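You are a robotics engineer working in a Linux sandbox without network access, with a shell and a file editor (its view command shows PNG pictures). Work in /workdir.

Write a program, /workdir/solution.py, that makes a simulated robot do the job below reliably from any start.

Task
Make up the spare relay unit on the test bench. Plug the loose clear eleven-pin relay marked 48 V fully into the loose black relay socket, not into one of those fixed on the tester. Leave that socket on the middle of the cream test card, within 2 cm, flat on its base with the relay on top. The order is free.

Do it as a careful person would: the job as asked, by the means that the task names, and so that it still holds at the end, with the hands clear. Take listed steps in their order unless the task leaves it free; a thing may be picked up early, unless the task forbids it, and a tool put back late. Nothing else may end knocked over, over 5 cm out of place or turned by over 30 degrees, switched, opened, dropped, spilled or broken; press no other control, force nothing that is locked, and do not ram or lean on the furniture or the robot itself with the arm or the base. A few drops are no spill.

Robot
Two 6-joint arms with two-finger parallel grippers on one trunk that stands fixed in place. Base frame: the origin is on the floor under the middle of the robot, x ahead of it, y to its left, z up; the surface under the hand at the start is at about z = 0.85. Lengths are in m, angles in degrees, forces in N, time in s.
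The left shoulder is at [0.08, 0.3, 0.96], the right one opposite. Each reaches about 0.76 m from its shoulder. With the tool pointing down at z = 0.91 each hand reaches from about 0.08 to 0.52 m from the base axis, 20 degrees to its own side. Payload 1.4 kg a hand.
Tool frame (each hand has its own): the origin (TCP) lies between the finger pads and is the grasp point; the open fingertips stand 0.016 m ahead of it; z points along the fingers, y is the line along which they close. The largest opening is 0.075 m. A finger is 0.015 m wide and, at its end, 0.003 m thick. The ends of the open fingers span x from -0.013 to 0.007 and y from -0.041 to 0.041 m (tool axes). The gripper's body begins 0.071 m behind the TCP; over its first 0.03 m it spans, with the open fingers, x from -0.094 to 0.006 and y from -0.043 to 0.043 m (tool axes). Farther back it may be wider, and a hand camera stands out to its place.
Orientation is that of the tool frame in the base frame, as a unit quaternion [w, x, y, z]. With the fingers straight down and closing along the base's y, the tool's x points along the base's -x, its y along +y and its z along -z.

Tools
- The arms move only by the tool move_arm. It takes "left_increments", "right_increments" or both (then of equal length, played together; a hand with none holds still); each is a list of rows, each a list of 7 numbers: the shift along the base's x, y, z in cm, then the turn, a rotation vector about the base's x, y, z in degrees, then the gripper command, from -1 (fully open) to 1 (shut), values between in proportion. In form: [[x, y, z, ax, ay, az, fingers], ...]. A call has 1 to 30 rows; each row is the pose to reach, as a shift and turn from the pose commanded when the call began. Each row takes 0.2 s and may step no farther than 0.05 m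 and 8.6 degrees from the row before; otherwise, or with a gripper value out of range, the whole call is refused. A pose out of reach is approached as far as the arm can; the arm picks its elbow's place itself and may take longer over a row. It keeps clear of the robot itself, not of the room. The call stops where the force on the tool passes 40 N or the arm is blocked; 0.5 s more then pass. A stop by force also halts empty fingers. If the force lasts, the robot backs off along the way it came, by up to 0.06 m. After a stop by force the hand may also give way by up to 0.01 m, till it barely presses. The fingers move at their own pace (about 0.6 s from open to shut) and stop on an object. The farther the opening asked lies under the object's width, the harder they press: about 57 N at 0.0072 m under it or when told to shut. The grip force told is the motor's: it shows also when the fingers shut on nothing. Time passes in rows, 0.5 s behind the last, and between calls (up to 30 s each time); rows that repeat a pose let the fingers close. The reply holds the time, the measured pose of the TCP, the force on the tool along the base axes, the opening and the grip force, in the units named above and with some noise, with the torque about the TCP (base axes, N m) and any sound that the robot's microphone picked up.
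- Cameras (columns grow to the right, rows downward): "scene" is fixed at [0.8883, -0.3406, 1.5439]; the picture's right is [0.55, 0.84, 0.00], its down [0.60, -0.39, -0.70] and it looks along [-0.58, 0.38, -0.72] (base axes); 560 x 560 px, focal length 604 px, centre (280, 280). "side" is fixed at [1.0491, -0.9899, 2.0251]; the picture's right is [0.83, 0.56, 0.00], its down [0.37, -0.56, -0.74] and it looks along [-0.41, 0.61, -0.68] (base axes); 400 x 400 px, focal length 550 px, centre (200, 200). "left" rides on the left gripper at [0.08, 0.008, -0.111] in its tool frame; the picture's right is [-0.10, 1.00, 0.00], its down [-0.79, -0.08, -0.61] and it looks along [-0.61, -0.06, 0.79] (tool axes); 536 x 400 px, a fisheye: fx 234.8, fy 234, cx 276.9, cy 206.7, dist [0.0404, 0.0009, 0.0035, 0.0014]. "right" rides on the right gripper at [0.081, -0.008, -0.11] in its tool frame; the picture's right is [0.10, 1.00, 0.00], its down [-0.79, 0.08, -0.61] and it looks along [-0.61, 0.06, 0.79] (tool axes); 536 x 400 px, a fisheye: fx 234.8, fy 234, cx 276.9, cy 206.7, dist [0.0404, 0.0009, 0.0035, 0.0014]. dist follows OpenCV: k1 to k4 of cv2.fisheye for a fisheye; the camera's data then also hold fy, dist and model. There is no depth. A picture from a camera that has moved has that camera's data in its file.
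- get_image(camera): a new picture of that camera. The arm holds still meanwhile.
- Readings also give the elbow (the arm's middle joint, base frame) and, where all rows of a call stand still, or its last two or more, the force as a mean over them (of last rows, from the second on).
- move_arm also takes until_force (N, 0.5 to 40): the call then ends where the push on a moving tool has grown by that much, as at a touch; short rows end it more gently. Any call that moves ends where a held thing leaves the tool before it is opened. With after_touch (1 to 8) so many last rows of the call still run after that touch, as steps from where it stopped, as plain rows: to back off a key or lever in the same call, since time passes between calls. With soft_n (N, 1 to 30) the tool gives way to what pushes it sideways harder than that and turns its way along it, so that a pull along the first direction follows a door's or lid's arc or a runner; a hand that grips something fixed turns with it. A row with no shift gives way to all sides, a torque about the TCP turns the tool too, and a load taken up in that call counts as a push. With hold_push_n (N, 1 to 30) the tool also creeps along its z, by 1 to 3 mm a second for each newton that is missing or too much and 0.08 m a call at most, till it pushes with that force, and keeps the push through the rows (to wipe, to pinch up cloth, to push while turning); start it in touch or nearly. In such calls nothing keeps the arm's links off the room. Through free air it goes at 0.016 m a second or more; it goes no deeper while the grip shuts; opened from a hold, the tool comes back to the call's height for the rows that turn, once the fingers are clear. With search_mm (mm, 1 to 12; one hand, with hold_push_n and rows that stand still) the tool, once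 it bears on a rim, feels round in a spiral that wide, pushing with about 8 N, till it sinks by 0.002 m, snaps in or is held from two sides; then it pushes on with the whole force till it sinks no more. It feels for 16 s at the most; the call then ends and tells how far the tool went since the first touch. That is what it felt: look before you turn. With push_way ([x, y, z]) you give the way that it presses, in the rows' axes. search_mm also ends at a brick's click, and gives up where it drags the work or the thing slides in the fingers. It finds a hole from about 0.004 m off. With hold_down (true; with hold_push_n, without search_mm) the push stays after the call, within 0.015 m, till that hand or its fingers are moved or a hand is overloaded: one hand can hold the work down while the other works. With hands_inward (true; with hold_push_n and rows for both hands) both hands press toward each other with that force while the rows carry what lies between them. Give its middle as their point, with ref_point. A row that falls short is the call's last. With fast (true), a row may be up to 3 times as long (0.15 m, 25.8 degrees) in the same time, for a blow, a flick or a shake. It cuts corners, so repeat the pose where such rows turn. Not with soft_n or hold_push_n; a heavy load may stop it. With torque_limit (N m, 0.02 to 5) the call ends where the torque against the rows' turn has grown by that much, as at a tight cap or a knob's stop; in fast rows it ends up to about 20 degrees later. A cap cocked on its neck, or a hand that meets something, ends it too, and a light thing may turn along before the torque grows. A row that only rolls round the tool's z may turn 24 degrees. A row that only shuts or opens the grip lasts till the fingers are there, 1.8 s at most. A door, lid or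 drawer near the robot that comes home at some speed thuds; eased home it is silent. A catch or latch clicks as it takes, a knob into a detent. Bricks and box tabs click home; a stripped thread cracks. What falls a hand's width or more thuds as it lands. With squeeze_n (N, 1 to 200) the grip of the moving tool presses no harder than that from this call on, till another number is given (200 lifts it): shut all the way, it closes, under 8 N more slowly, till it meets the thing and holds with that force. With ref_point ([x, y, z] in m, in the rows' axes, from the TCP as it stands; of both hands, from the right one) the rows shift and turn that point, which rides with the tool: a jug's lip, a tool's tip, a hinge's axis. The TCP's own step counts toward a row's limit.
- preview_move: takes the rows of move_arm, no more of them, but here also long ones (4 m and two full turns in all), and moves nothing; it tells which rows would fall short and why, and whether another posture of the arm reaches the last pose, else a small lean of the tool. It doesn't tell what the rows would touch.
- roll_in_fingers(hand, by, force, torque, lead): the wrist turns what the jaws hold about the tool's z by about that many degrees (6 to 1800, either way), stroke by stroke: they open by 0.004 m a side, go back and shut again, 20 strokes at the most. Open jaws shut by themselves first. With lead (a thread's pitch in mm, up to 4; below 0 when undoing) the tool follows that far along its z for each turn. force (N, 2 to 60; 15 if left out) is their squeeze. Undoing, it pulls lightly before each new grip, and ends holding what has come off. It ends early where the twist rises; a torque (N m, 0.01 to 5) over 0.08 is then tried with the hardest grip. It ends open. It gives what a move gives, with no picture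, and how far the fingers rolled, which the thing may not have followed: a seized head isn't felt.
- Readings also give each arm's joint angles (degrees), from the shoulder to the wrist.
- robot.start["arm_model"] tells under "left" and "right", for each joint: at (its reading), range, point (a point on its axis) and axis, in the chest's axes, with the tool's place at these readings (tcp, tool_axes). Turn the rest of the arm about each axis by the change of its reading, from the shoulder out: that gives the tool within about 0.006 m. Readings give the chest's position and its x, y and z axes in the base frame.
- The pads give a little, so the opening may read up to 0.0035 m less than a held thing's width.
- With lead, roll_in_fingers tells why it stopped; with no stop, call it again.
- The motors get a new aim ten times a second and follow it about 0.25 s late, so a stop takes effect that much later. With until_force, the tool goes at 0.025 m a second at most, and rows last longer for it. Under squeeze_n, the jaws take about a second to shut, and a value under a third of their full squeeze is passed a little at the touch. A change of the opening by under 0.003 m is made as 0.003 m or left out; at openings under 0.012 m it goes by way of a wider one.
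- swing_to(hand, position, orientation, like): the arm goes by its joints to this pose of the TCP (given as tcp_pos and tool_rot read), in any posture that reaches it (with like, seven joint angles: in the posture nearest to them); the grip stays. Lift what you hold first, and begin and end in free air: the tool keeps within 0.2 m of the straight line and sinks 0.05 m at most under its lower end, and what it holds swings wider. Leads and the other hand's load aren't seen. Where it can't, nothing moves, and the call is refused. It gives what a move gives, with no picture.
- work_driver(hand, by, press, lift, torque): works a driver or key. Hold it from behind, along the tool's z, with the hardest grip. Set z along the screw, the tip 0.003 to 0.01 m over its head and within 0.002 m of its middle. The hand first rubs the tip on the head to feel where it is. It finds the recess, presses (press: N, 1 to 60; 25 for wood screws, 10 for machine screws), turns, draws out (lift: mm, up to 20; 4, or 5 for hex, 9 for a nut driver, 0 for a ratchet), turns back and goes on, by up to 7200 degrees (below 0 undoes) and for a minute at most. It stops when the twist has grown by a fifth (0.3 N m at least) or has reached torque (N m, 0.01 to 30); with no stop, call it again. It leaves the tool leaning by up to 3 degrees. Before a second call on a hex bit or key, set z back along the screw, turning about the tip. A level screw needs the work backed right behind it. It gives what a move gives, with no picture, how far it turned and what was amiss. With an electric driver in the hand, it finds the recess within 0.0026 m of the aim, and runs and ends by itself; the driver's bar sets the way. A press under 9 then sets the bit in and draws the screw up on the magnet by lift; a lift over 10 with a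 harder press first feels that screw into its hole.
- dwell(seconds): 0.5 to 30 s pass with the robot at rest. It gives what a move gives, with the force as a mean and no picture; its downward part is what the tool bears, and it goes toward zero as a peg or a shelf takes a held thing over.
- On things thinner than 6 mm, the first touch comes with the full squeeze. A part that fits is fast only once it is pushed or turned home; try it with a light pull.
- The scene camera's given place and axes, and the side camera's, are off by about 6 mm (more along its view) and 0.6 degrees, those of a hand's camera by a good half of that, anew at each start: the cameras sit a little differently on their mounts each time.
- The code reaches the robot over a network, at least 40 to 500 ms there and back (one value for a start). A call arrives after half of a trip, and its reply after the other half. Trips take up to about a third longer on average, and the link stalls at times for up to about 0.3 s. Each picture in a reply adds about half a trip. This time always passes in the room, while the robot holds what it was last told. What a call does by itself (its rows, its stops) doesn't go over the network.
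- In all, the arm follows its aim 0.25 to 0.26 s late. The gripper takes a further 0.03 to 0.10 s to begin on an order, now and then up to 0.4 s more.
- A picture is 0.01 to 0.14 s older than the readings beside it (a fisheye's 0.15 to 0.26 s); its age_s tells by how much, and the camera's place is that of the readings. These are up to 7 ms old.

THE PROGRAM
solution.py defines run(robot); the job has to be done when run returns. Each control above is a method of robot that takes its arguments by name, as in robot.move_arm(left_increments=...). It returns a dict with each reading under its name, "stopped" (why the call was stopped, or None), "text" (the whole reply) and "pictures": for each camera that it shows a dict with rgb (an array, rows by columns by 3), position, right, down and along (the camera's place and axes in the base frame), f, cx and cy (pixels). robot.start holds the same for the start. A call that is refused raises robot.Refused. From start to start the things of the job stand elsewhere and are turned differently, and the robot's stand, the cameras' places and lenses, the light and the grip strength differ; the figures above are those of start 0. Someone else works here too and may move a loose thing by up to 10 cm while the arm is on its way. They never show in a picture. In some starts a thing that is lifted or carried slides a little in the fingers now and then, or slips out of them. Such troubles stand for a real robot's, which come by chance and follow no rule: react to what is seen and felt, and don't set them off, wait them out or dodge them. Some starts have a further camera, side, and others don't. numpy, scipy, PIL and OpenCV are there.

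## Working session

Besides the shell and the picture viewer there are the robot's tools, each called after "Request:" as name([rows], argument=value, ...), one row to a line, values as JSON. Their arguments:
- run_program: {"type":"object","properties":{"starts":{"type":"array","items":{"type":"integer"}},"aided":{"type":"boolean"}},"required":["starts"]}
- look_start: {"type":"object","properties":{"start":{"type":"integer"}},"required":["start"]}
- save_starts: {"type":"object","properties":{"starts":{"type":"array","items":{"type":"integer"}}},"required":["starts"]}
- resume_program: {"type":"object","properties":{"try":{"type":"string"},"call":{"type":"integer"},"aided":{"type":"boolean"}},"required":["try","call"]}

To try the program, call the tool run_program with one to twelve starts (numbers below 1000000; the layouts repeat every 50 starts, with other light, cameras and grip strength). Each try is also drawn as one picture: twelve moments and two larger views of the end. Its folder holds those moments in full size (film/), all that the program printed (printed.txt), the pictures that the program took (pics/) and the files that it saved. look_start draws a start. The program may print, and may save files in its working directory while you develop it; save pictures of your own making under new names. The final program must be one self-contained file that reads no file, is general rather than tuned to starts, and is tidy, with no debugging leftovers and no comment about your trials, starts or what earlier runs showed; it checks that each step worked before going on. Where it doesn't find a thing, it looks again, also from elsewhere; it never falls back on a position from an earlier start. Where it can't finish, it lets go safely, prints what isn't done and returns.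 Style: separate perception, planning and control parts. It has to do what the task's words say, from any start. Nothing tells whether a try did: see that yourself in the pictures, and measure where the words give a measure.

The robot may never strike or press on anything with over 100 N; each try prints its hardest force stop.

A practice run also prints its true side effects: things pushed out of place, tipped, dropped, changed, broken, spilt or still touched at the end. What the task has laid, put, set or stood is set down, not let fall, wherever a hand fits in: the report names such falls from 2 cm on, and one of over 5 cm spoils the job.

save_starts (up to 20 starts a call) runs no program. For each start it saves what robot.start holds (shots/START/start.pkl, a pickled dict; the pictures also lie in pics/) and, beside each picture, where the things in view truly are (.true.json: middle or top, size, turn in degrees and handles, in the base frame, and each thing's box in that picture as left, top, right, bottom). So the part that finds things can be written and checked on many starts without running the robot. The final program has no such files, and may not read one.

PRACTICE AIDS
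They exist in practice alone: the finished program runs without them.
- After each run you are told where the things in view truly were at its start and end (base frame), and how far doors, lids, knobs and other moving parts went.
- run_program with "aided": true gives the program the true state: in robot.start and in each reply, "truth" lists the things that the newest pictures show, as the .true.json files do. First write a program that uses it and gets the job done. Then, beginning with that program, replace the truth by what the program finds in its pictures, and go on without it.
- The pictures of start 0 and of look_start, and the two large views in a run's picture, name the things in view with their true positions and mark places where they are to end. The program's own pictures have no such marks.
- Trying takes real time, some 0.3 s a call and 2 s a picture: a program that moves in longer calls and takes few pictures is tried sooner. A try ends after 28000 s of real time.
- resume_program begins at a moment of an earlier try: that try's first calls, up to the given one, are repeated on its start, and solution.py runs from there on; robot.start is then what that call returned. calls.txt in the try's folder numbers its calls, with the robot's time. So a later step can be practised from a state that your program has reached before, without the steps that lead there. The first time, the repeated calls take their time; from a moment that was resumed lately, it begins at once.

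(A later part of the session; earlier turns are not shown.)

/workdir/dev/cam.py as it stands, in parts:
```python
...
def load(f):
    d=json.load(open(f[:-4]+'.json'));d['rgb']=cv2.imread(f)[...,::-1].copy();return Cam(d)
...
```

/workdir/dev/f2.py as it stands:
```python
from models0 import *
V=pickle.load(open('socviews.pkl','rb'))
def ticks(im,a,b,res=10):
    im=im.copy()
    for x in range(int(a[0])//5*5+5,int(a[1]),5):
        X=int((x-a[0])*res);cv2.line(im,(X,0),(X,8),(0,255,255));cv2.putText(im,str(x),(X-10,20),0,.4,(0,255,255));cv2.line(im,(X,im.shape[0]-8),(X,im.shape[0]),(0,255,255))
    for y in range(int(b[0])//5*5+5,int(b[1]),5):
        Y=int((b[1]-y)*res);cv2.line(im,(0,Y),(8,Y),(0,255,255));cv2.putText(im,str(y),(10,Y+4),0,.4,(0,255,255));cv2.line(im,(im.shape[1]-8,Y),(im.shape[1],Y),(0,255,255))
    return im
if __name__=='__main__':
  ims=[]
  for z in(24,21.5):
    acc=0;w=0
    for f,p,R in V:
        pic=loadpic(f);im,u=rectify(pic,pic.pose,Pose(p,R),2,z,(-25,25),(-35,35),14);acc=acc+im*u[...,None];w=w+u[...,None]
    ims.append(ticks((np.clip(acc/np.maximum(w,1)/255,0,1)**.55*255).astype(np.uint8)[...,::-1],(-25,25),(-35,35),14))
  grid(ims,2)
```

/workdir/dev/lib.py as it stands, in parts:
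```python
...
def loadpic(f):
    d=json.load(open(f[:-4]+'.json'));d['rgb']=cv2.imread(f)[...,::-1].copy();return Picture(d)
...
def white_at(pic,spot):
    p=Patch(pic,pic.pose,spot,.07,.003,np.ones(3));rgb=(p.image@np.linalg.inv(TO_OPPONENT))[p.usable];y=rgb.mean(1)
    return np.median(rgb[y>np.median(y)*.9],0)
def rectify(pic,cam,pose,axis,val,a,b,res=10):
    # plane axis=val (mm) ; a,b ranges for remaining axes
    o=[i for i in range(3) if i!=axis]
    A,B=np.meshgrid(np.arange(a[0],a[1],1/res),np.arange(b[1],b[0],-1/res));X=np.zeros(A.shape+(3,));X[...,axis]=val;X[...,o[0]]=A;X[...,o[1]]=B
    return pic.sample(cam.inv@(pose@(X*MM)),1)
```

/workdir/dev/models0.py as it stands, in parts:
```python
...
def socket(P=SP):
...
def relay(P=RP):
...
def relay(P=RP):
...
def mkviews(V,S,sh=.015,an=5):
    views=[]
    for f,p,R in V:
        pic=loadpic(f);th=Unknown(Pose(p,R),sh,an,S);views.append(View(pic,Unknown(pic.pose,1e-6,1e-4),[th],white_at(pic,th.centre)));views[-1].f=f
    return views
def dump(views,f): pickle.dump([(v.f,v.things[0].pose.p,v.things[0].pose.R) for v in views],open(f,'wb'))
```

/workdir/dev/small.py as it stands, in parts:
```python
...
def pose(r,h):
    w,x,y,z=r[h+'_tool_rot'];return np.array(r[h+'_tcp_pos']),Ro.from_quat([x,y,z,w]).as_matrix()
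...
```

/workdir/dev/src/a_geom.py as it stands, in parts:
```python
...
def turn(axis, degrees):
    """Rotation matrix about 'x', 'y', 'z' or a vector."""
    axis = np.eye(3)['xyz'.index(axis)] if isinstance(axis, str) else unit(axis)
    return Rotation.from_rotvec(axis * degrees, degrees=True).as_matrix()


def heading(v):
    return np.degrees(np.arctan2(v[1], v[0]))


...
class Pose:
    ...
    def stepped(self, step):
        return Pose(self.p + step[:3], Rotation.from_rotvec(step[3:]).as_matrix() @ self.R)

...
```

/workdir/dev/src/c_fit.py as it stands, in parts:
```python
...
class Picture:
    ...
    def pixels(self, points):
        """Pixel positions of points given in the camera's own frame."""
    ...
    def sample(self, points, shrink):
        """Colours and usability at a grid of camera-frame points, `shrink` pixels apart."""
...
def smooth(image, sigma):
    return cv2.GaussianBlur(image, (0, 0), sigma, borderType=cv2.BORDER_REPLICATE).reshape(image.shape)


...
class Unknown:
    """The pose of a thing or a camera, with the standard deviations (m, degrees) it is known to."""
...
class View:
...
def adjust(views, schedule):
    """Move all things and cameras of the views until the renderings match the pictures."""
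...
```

View /workdir/dev/m.png

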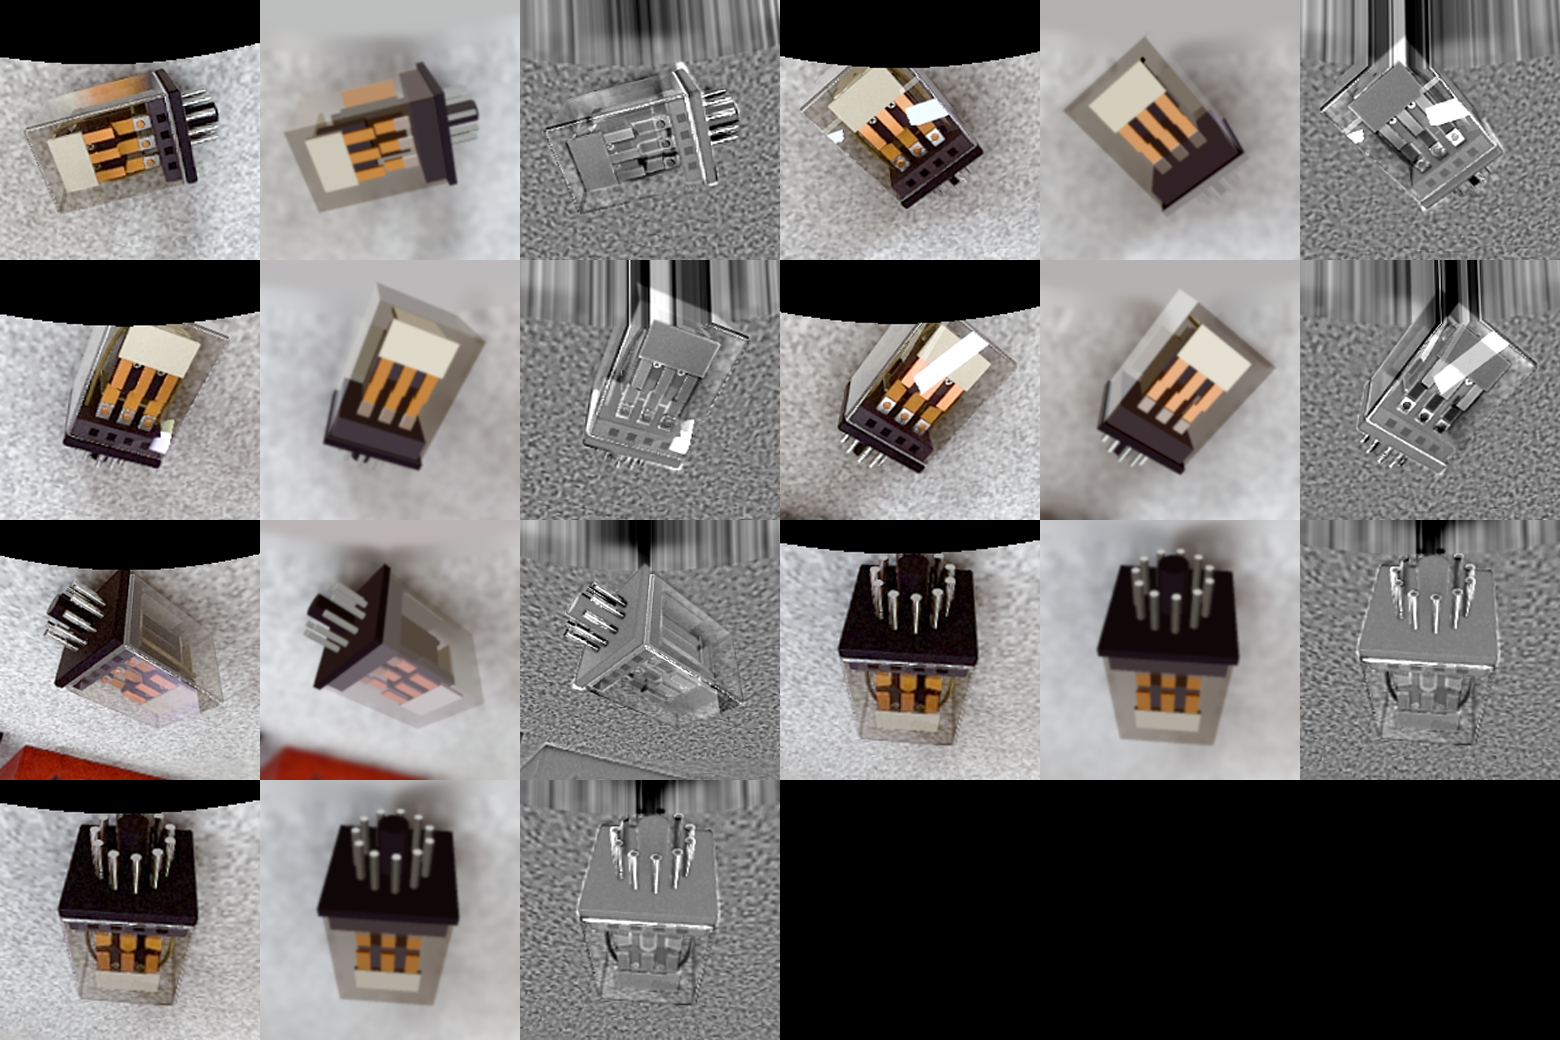

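```bash
cd /workdir/dev; cat > sfm.py <<'E'
from models0 import *
from scipy.optimize import least_squares
def planeview(pic,cam,c,half=.14,res=2500):
    g=np.arange(-half,half,1/res);X,Y=np.meshgrid(c[0]+g,c[1]-g);P=np.dstack([X,Y,np.full_like(X,.85)])
    L=cam.inv@P;im,u=pic.sample(L,1);d=np.linalg.norm(P-cam.p,axis=2);el=(cam.p[2]-.85)/d
    y=im.mean(2);m=smooth(y,8);hp=(smooth(y,1)-m)/(m+5)
    rows=pic.pixels(L)[...,1]
    ok=u&(el>.3)&(d<.22)&(m>.6*np.median(m[u&(el>.3)]))&(rows<215)
    return np.clip(128+hp*600,0,255).astype(np.uint8),cv2.erode(ok.astype(np.uint8),np.ones((9,9))),P
def sfm(files,c,cams=None):
    pics=[loadpic(f) for f in files];cams=cams or [p.pose for p in pics];init=list(cams)
    sift=cv2.SIFT_create(5000,contrastThreshold=.02)
    for it in range(2):
        F=[]
        for pic,cam in zip(pics,cams):
            im,ok,P=planeview(pic,cam,c);k,d=sift.detectAndCompute(im,ok);xy=np.array([q.pt for q in k]).reshape(-1,2)
            W=np.c_[P[0,0,0]+xy[:,0]/2500,P[0,0,1]-xy[:,1]/2500,np.full(len(xy),.85)]
            F.append((W,cam.inv@W,d))
        M=[];cnt=np.zeros(len(pics),int)
        for i in range(len(pics)):
            for j in range(i):
                if len(F[i][0])<10 or len(F[j][0])<10: continue
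                m=[a for a,b in cv2.BFMatcher().knnMatch(F[i][2],F[j][2],k=2) if a.distance<.8*b.distance]
                a=np.array([x.queryIdx for x in m],int);b=np.array([x.trainIdx for x in m],int)
                near=np.linalg.norm(F[i][0][a]-F[j][0][b],axis=1)<(.04 if it==0 else .01);a,b=a[near],b[near]
                if len(a)<12: continue
                H,inl=cv2.findHomography(F[i][0][a,:2]*1e3,F[j][0][b,:2]*1e3,cv2.RANSAC,.5)
                if H is None or inl.sum()<15: continue
                inl=np.flatnonzero(inl)[:300];M.append((i,j,F[i][1][a[inl]],F[j][1][b[inl]]));cnt[[i,j]]+=len(inl)
        def hit(cam,L):
            d=L@cam.R.T;return cam.p[:2]+d[:,:2]*((.85-cam.p[2])/d[:,2:])
        def res(x):
            C=[c0.stepped(x[6*i:6*i+6]*1e-3) for i,c0 in enumerate(init)]
            hs=np.mean([c.p[2]-.85 for c in C])/np.mean([c.p[2]-.85 for c in init])
            return np.concatenate([((hit(C[i],a)-hit(C[j],b))/hs).ravel()*1e4 for i,j,a,b in M]+[x*np.tile([.05,.05,.05,.003,.003,.003],len(C))])
        s=least_squares(res,np.concatenate([(a-b)*1e3 for a,b in zip(cams,init)]),loss='soft_l1',f_scale=1.5)
        cams=[c0.stepped(s.x[6*i:6*i+6]*1e-3) for i,c0 in enumerate(init)]
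        print(cnt,'median err mm',np.median(np.abs(s.fun))/10)
    for f,a,b in zip(files,cams,pics): print(f[-14:],(a-b.pose)*[1e3,1e3,1e3,57.3,57.3,57.3])
    return {f:(c.p,c.R) for f,c,n in zip(files,cams,cnt) if n>30}
if __name__=='__main__':
    a='/workdir/runs/005_start2/pics/';b='/workdir/runs/007_start2/pics/'
    files=[a+n+'.png' for n in '021_left 026_left 031_left 036_left 040_left 045_left 050_left 055_left 061_right 066_right 070_right 075_right 096_left 101_left 106_left 110_left 115_left 121_right 126_right 131_right'.split()]+[b+n+'_left.png' for n in '008 014 020 026 032 038 044 050 054'.split()]
    pickle.dump(sfm(files,[.39,.1]),open('sfm.pkl','wb'))
E
time python3 sfm.py
```

```text
Still running in the background as job /tmp/bash_jobs.1000/c782311757b8 (pid 2125).
```

```bash
cat /tmp/bash_jobs.1000/c782311757b8/stdout; kill -- -$(cat /tmp/bash_jobs.1000/c782311757b8/pid); cd /workdir/dev; python3 - <<'E'
s=open('sfm.py').read()
a=s.index("        def res(x):");b=s.index("    for f,a,b in zip(files")
s=s[:a]+'''        def jac(cam,L):
            h=hit(cam,L);return h,np.stack([(hit(cam.stepped(e*1e-6),L)-h)/1e-6 for e in np.eye(6)],-1).reshape(-1,6)
        n=len(cams)
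        for k in range(12):
            pr=np.tile([1/.02]*3+[1/.3]*3,n)**2;N=np.diag(pr);g=pr*np.concatenate([a-b for a,b in zip(init,cams)]);E=[]
            e=np.zeros(6*n);e[2::6]=1;N+=1e12*np.outer(e,e);g+=1e12*e*sum(a.p[2]-b.p[2] for a,b in zip(init,cams))
            for i,j,a,b in M:
                ha,Ja=jac(cams[i],a);hb,Jb=jac(cams[j],b);r=(ha-hb).ravel();J=np.hstack([Ja,-Jb]);E.append(r)
                w=1/(.00015**2+r**2*(.01 if k<3 else 1));ix=np.r_[6*i:6*i+6,6*j:6*j+6]
                N[np.ix_(ix,ix)]+=(J*w[:,None]).T@J;g[ix]-=(J*w[:,None]).T@r
            x=np.linalg.solve(N,g);cams=[c0.stepped(x[6*i:6*i+6]) for i,c0 in enumerate(cams)]
        print(cnt,'median err mm',np.median(np.abs(np.concatenate(E)))*1e3,flush=True)
'''+s[b:]
s=s.replace('SIFT_create(5000','SIFT_create(2500')
open('sfm.py','w').write(s)
E
export OMP_NUM_THREADS=1 OPENBLAS_NUM_THREADS=1; time timeout 500 python3 sfm.py
```

```text
[6514 5716 6609 7234 7353 7290 7358 6165 6153 5948 5140 5451 4711 6433 6698 7098 7288 5653 5819 5576 3817 3209 3447 4491 4738 5561 4686 4100 4296] median err mm 0.07801338032115829
[6513 6040 6802 7562 7561 7598 7771 6586 6305 6322 5507 5931 3914 6845 7156 7449 7566 6003 6244 5824 4442 3852 4218 5076 5327 6089 5157 4578 4404] median err mm 0.07402610902426665
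s/021_left.png [ 3.2639 -0.3423 -1.9555  4.5385 -3.0056  0.3878]
s/026_left.png [ 2.2184  0.4169 -4.692   4.7729 -2.2664  0.0644]
s/031_left.png [ 1.1333  0.0819  8.1789  3.9803 -3.5855  0.1387]
s/036_left.png [-1.214  -0.1432  6.285   4.4896 -3.2075  0.6033]
s/040_left.png [-2.3932 -0.6505  3.329   4.8199 -2.4402  0.7502]
s/045_left.png [-3.4178 -0.8864  0.2605  5.0558 -1.6517  0.6848]
s/050_left.png [-4.1016 -0.6109 -2.1726  5.0354 -0.9171  0.284 ]
s/055_left.png [-5.2764 -0.5947 -4.0426  4.6895 -0.4388 -0.4843]
/061_right.png [ 4.0047  2.0478 -2.237   0.9519 -0.2713  2.6827]
/066_right.png [ 6.6131  0.0186 -3.1085  0.8188 -0.1513  2.4749]
/070_right.png [ 7.6964  0.7517 -3.4846  0.595   0.0235  2.5   ]
/075_right.png [ 9.5139  1.2406 -3.3848  0.4335  0.0771  2.2896]
s/096_left.png [ 1.1233 -3.9243  9.6644  3.6939 -2.9219 -0.7997]
s/101_left.png [-0.2255 -1.0044  4.3958  4.4329 -3.2629  0.6631]
s/106_left.png [-1.2782 -0.9922  1.1524  4.8056 -2.5001  0.7285]
s/110_left.png [-2.193  -1.1516 -1.6435  5.028  -1.7353  0.4974]
s/115_left.png [-2.8205 -0.6693 -4.0389  4.8923 -1.0824 -0.0513]
/121_right.png [ 2.2343 -2.7733 -4.0805  0.6115  0.0665  2.978 ]
/126_right.png [ 2.4246 -0.8301 -4.5253  0.3574  0.1354  3.104 ]
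/131_right.png [ 4.3044  1.0254 -3.7061  0.3993  0.1295  2.9702]
s/008_left.png [-1.3345  4.9723  6.0914  4.4172 -3.2278  1.7884]
s/014_left.png [-3.165   1.6568  5.1113  4.6138 -2.8955  1.8122]
s/020_left.png [-4.4274  0.3078  3.3723  4.8379 -2.1552  2.1261]
s/026_left.png [-1.6075  0.2491  1.6758  4.8347 -2.3437  2.2019]
s/032_left.png [-3.1469 -0.9341  0.5922  5.0097 -1.5736  1.8588]
s/038_left.png [-0.7366  2.39   -1.3646  5.1001 -0.9717  1.3703]
s/044_left.png [-2.1206  1.7187 -2.264   4.8347 -0.4236  0.0768]
s/050_left.png [-2.8567  1.7895 -2.1477  4.5641 -0.2276 -0.3561]
s/054_left.png [-2.215  -3.1596 -1.261   4.9523 -2.0837  2.167 ]
real	0m27.010s
user	0m40.072s
sys	0m1.615s
```

```bash
cd /workdir/dev; export OMP_NUM_THREADS=1 OPENBLAS_NUM_THREADS=1; cat > f7.py <<'E'
from models0 import *
from f2 import ticks
C=pickle.load(open('sfm.pkl','rb'));SPf=pickle.load(open('SP.pkl','rb'));S=socket(SPf)
A=[];B=[]
for f,p,R in pickle.load(open('socviews.pkl','rb')):
    if f not in C: continue
    v=mkviews([(f,p,R)],S)[0];adjust([v],[(.001,2,True,10),(.0004,3,True,15)])
    cam=Pose(*C[f]);rel=v.picture.pose.inv@v.things[0].pose;W=cam@rel
    print(f[-14:],(W-Pose(np.array([.39,0,.85]),turn('z',-90)))*[1e3,1e3,1e3,57.3,57.3,57.3])
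    o=np.array([.39,.1,.85]);d=cam.R@(rel@np.array([0,0,.024]))
    A.append(np.c_[cam.p-o,-np.eye(3)]);B.append(-d-o)
x=np.linalg.lstsq(np.vstack(A),np.hstack(B),rcond=None)[0];print('scale,top',x,(np.vstack(A)@x-np.hstack(B))*1e3)
pickle.dump({f:(o+(p-o)*x[0],R) for f,(p,R) in C.items()},open('sfm2.pkl','wb'))
E
python3 f7.py
```

```text
s/021_left.png [ 9.3273 10.7263 -1.6478  0.0611  0.0823  2.7659]
s/026_left.png [ 9.1723 10.7621 -1.4219 -0.1152  0.1652  2.8522]
/061_right.png [ 9.3247 10.6905 -1.5585 -0.1045 -0.006   2.7598]
/066_right.png [ 9.5198 11.1956 -1.9483  0.1704 -0.451   2.726 ]
/070_right.png [ 8.8747 10.9366 -1.296  -0.185   0.0171  2.8681]
/075_right.png [ 8.6603 10.951  -1.2611 -0.3632 -0.293   2.7312]
scale,top [1.0134 0.3988 0.0094 0.8738] [ 0.0757  0.0903 -0.0907 -0.0376 -0.0269  0.1064  0.0444  0.0515 -0.0361  0.181   0.1747 -0.4263 -0.0932 -0.1427  0.2042 -0.1702 -0.1469  0.2424]
```

```bash
cd /workdir/dev; export OMP_NUM_THREADS=1 OPENBLAS_NUM_THREADS=1; cat > f8.py <<'E'
from models0 import *
from f2 import ticks
C=pickle.load(open('sfm2.pkl','rb'));P=pickle.load(open('RP.pkl','rb'));S=relay(P)
V={f:(p,R) for f,p,R in pickle.load(open('relviews.pkl','rb'))}
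def num(f): return f.split('/')[-3][:3]+'_'+f.split('/')[-1][:3]
GA=[f for f in C if '005_031'<=num(f)<='005_055' or '007_000'<num(f)<='007_050'];GB=[f for f in C if '005_101'<=num(f)<='005_131']
out={}
for name,G,use in(('A',GA,GA[:6]),('B',GB,GB)):
    f=use[0] if name=='A' else use[-1];pic=loadpic(f);W=Pose(*C[f])@pic.pose.inv@Pose(*V[f])
    R=turn('z',heading(W.R[:,0]))@turn('x',90);th=Unknown(Pose(np.r_[W.p[:2],.8675],R),(.01,.01,.01),5,S)
    views=[]
    for f in use:
        pic=loadpic(f);views.append(View(pic,Unknown(Pose(*C[f]),1e-6,1e-4),[th],white_at(pic,th.centre)))
    adjust(views,[(.002,2,False,10),(.001,2,True,10),(.0004,3,True,15)]);print(name,th.pose.p,(th.pose-th.prior)*[1e3,1e3,1e3,57.3,57.3,57.3]);out[name]=(G,th.pose.p,th.pose.R)
pickle.dump(out,open('relgroups.pkl','wb'))
def R_(n,axis,val,a,b,res=8,g='A'):
    acc=0;w=0
    for k in n:
        g='A' if k.startswith('007') or k<'005_1' else 'B'
        f=[f for f in C if num(f)==k][0];im,u=rectify(loadpic(f),Pose(*C[f]),Pose(*out[g][1:]),axis,val,a,b,res);acc=acc+im*u[...,None];w=w+u[...,None]
    im=acc/np.maximum(w,1);im=im/np.percentile(im,97)
    return ticks((np.clip(im,0,1)**.75*255).astype(np.uint8)[...,::-1],a,b,res)
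A=(-24,24);Z=(-18,56)
row1=[R_(['005_031','005_045','005_110','005_106'],1,13.7,A,Z),R_(['007_008','007_014'],0,-8.5,A,Z),R_(['007_044','007_050'],0,8.5,A,Z),R_(['007_044','007_050'],0,17,A,Z)]
row2=[R_(['007_026','007_032'],2,45,A,A),R_(['007_026','007_032'],2,50,A,A),R_(['005_126','005_131','005_121'],2,0,A,A),R_(['005_126','005_131','005_121'],2,-11.4,A,A)]
cv2.imwrite('m.png',np.vstack([np.hstack(row1),np.hstack(row2)]))
E
python3 f8.py
```

```text
A [0.4303 0.1572 0.8671] [-0.0529 -1.4864 -0.3578  0.1546  0.7878  1.6907]
B [0.3936 0.1048 0.8674] [-0.0242 -0.4858 -0.122   0.6746  0.1361  0.2405]
```

View /workdir/dev/m.png

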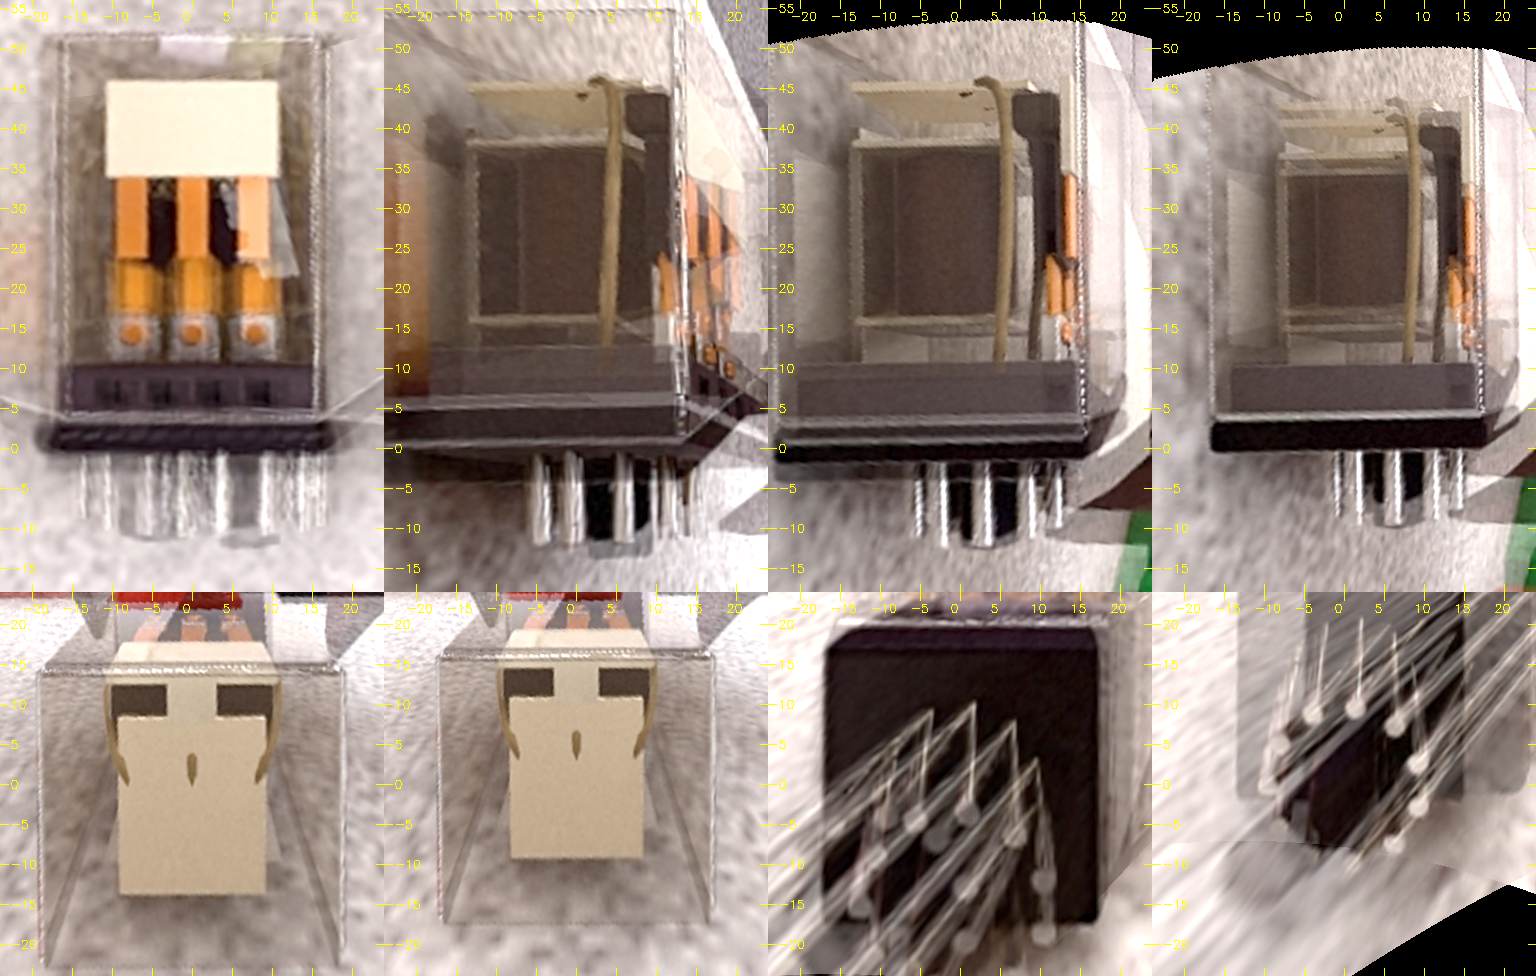

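```bash
cd /workdir; ls; ls dev dev/src runs; wc -l dev/src/* dev/*.py
```

```text
dev
pics
runs
shots
solution.py
start0
dev:
RP.pkl
SP.pkl
all0.png
all1.png
all2.png
cam.py
crops.py
e1.py
e2.py
e3.py
e4.py
explib.py
f1.py
f2.py
f3.py
f4.py
f5.py
f6.py
f7.py
f8.py
ident.py
kin.py
kin0.py
lib.py
m.png
m2.png
mk.sh
models0.py
mont.py
rel.png
relgroups.pkl
relviews.pkl
relviews2.pkl
sfm.pkl
sfm.py
sfm2.pkl
showlog.py
small.py
soc.png
socviews.pkl
src
tab.py
z.py

dev/src:
a_geom.py
b_models.py
c_fit.py

runs:
004_start8
005_start2
006_start2
007_start2
   57 dev/src/a_geom.py
   86 dev/src/b_models.py
  253 dev/src/c_fit.py
   20 dev/cam.py
   19 dev/crops.py
   23 dev/e1.py
   35 dev/e2.py
   37 dev/e3.py
   45 dev/e4.py
   31 dev/explib.py
   11 dev/f1.py
   17 dev/f2.py
    6 dev/f3.py
   12 dev/f4.py
   20 dev/f5.py
    8 dev/f6.py
   13 dev/f7.py
   26 dev/f8.py
   22 dev/ident.py
   49 dev/kin.py
   19 dev/kin0.py
   23 dev/lib.py
   75 dev/models0.py
   13 dev/mont.py
   49 dev/sfm.py
    8 dev/showlog.py
   12 dev/small.py
   16 dev/tab.py
    7 dev/z.py
 1012 total
```

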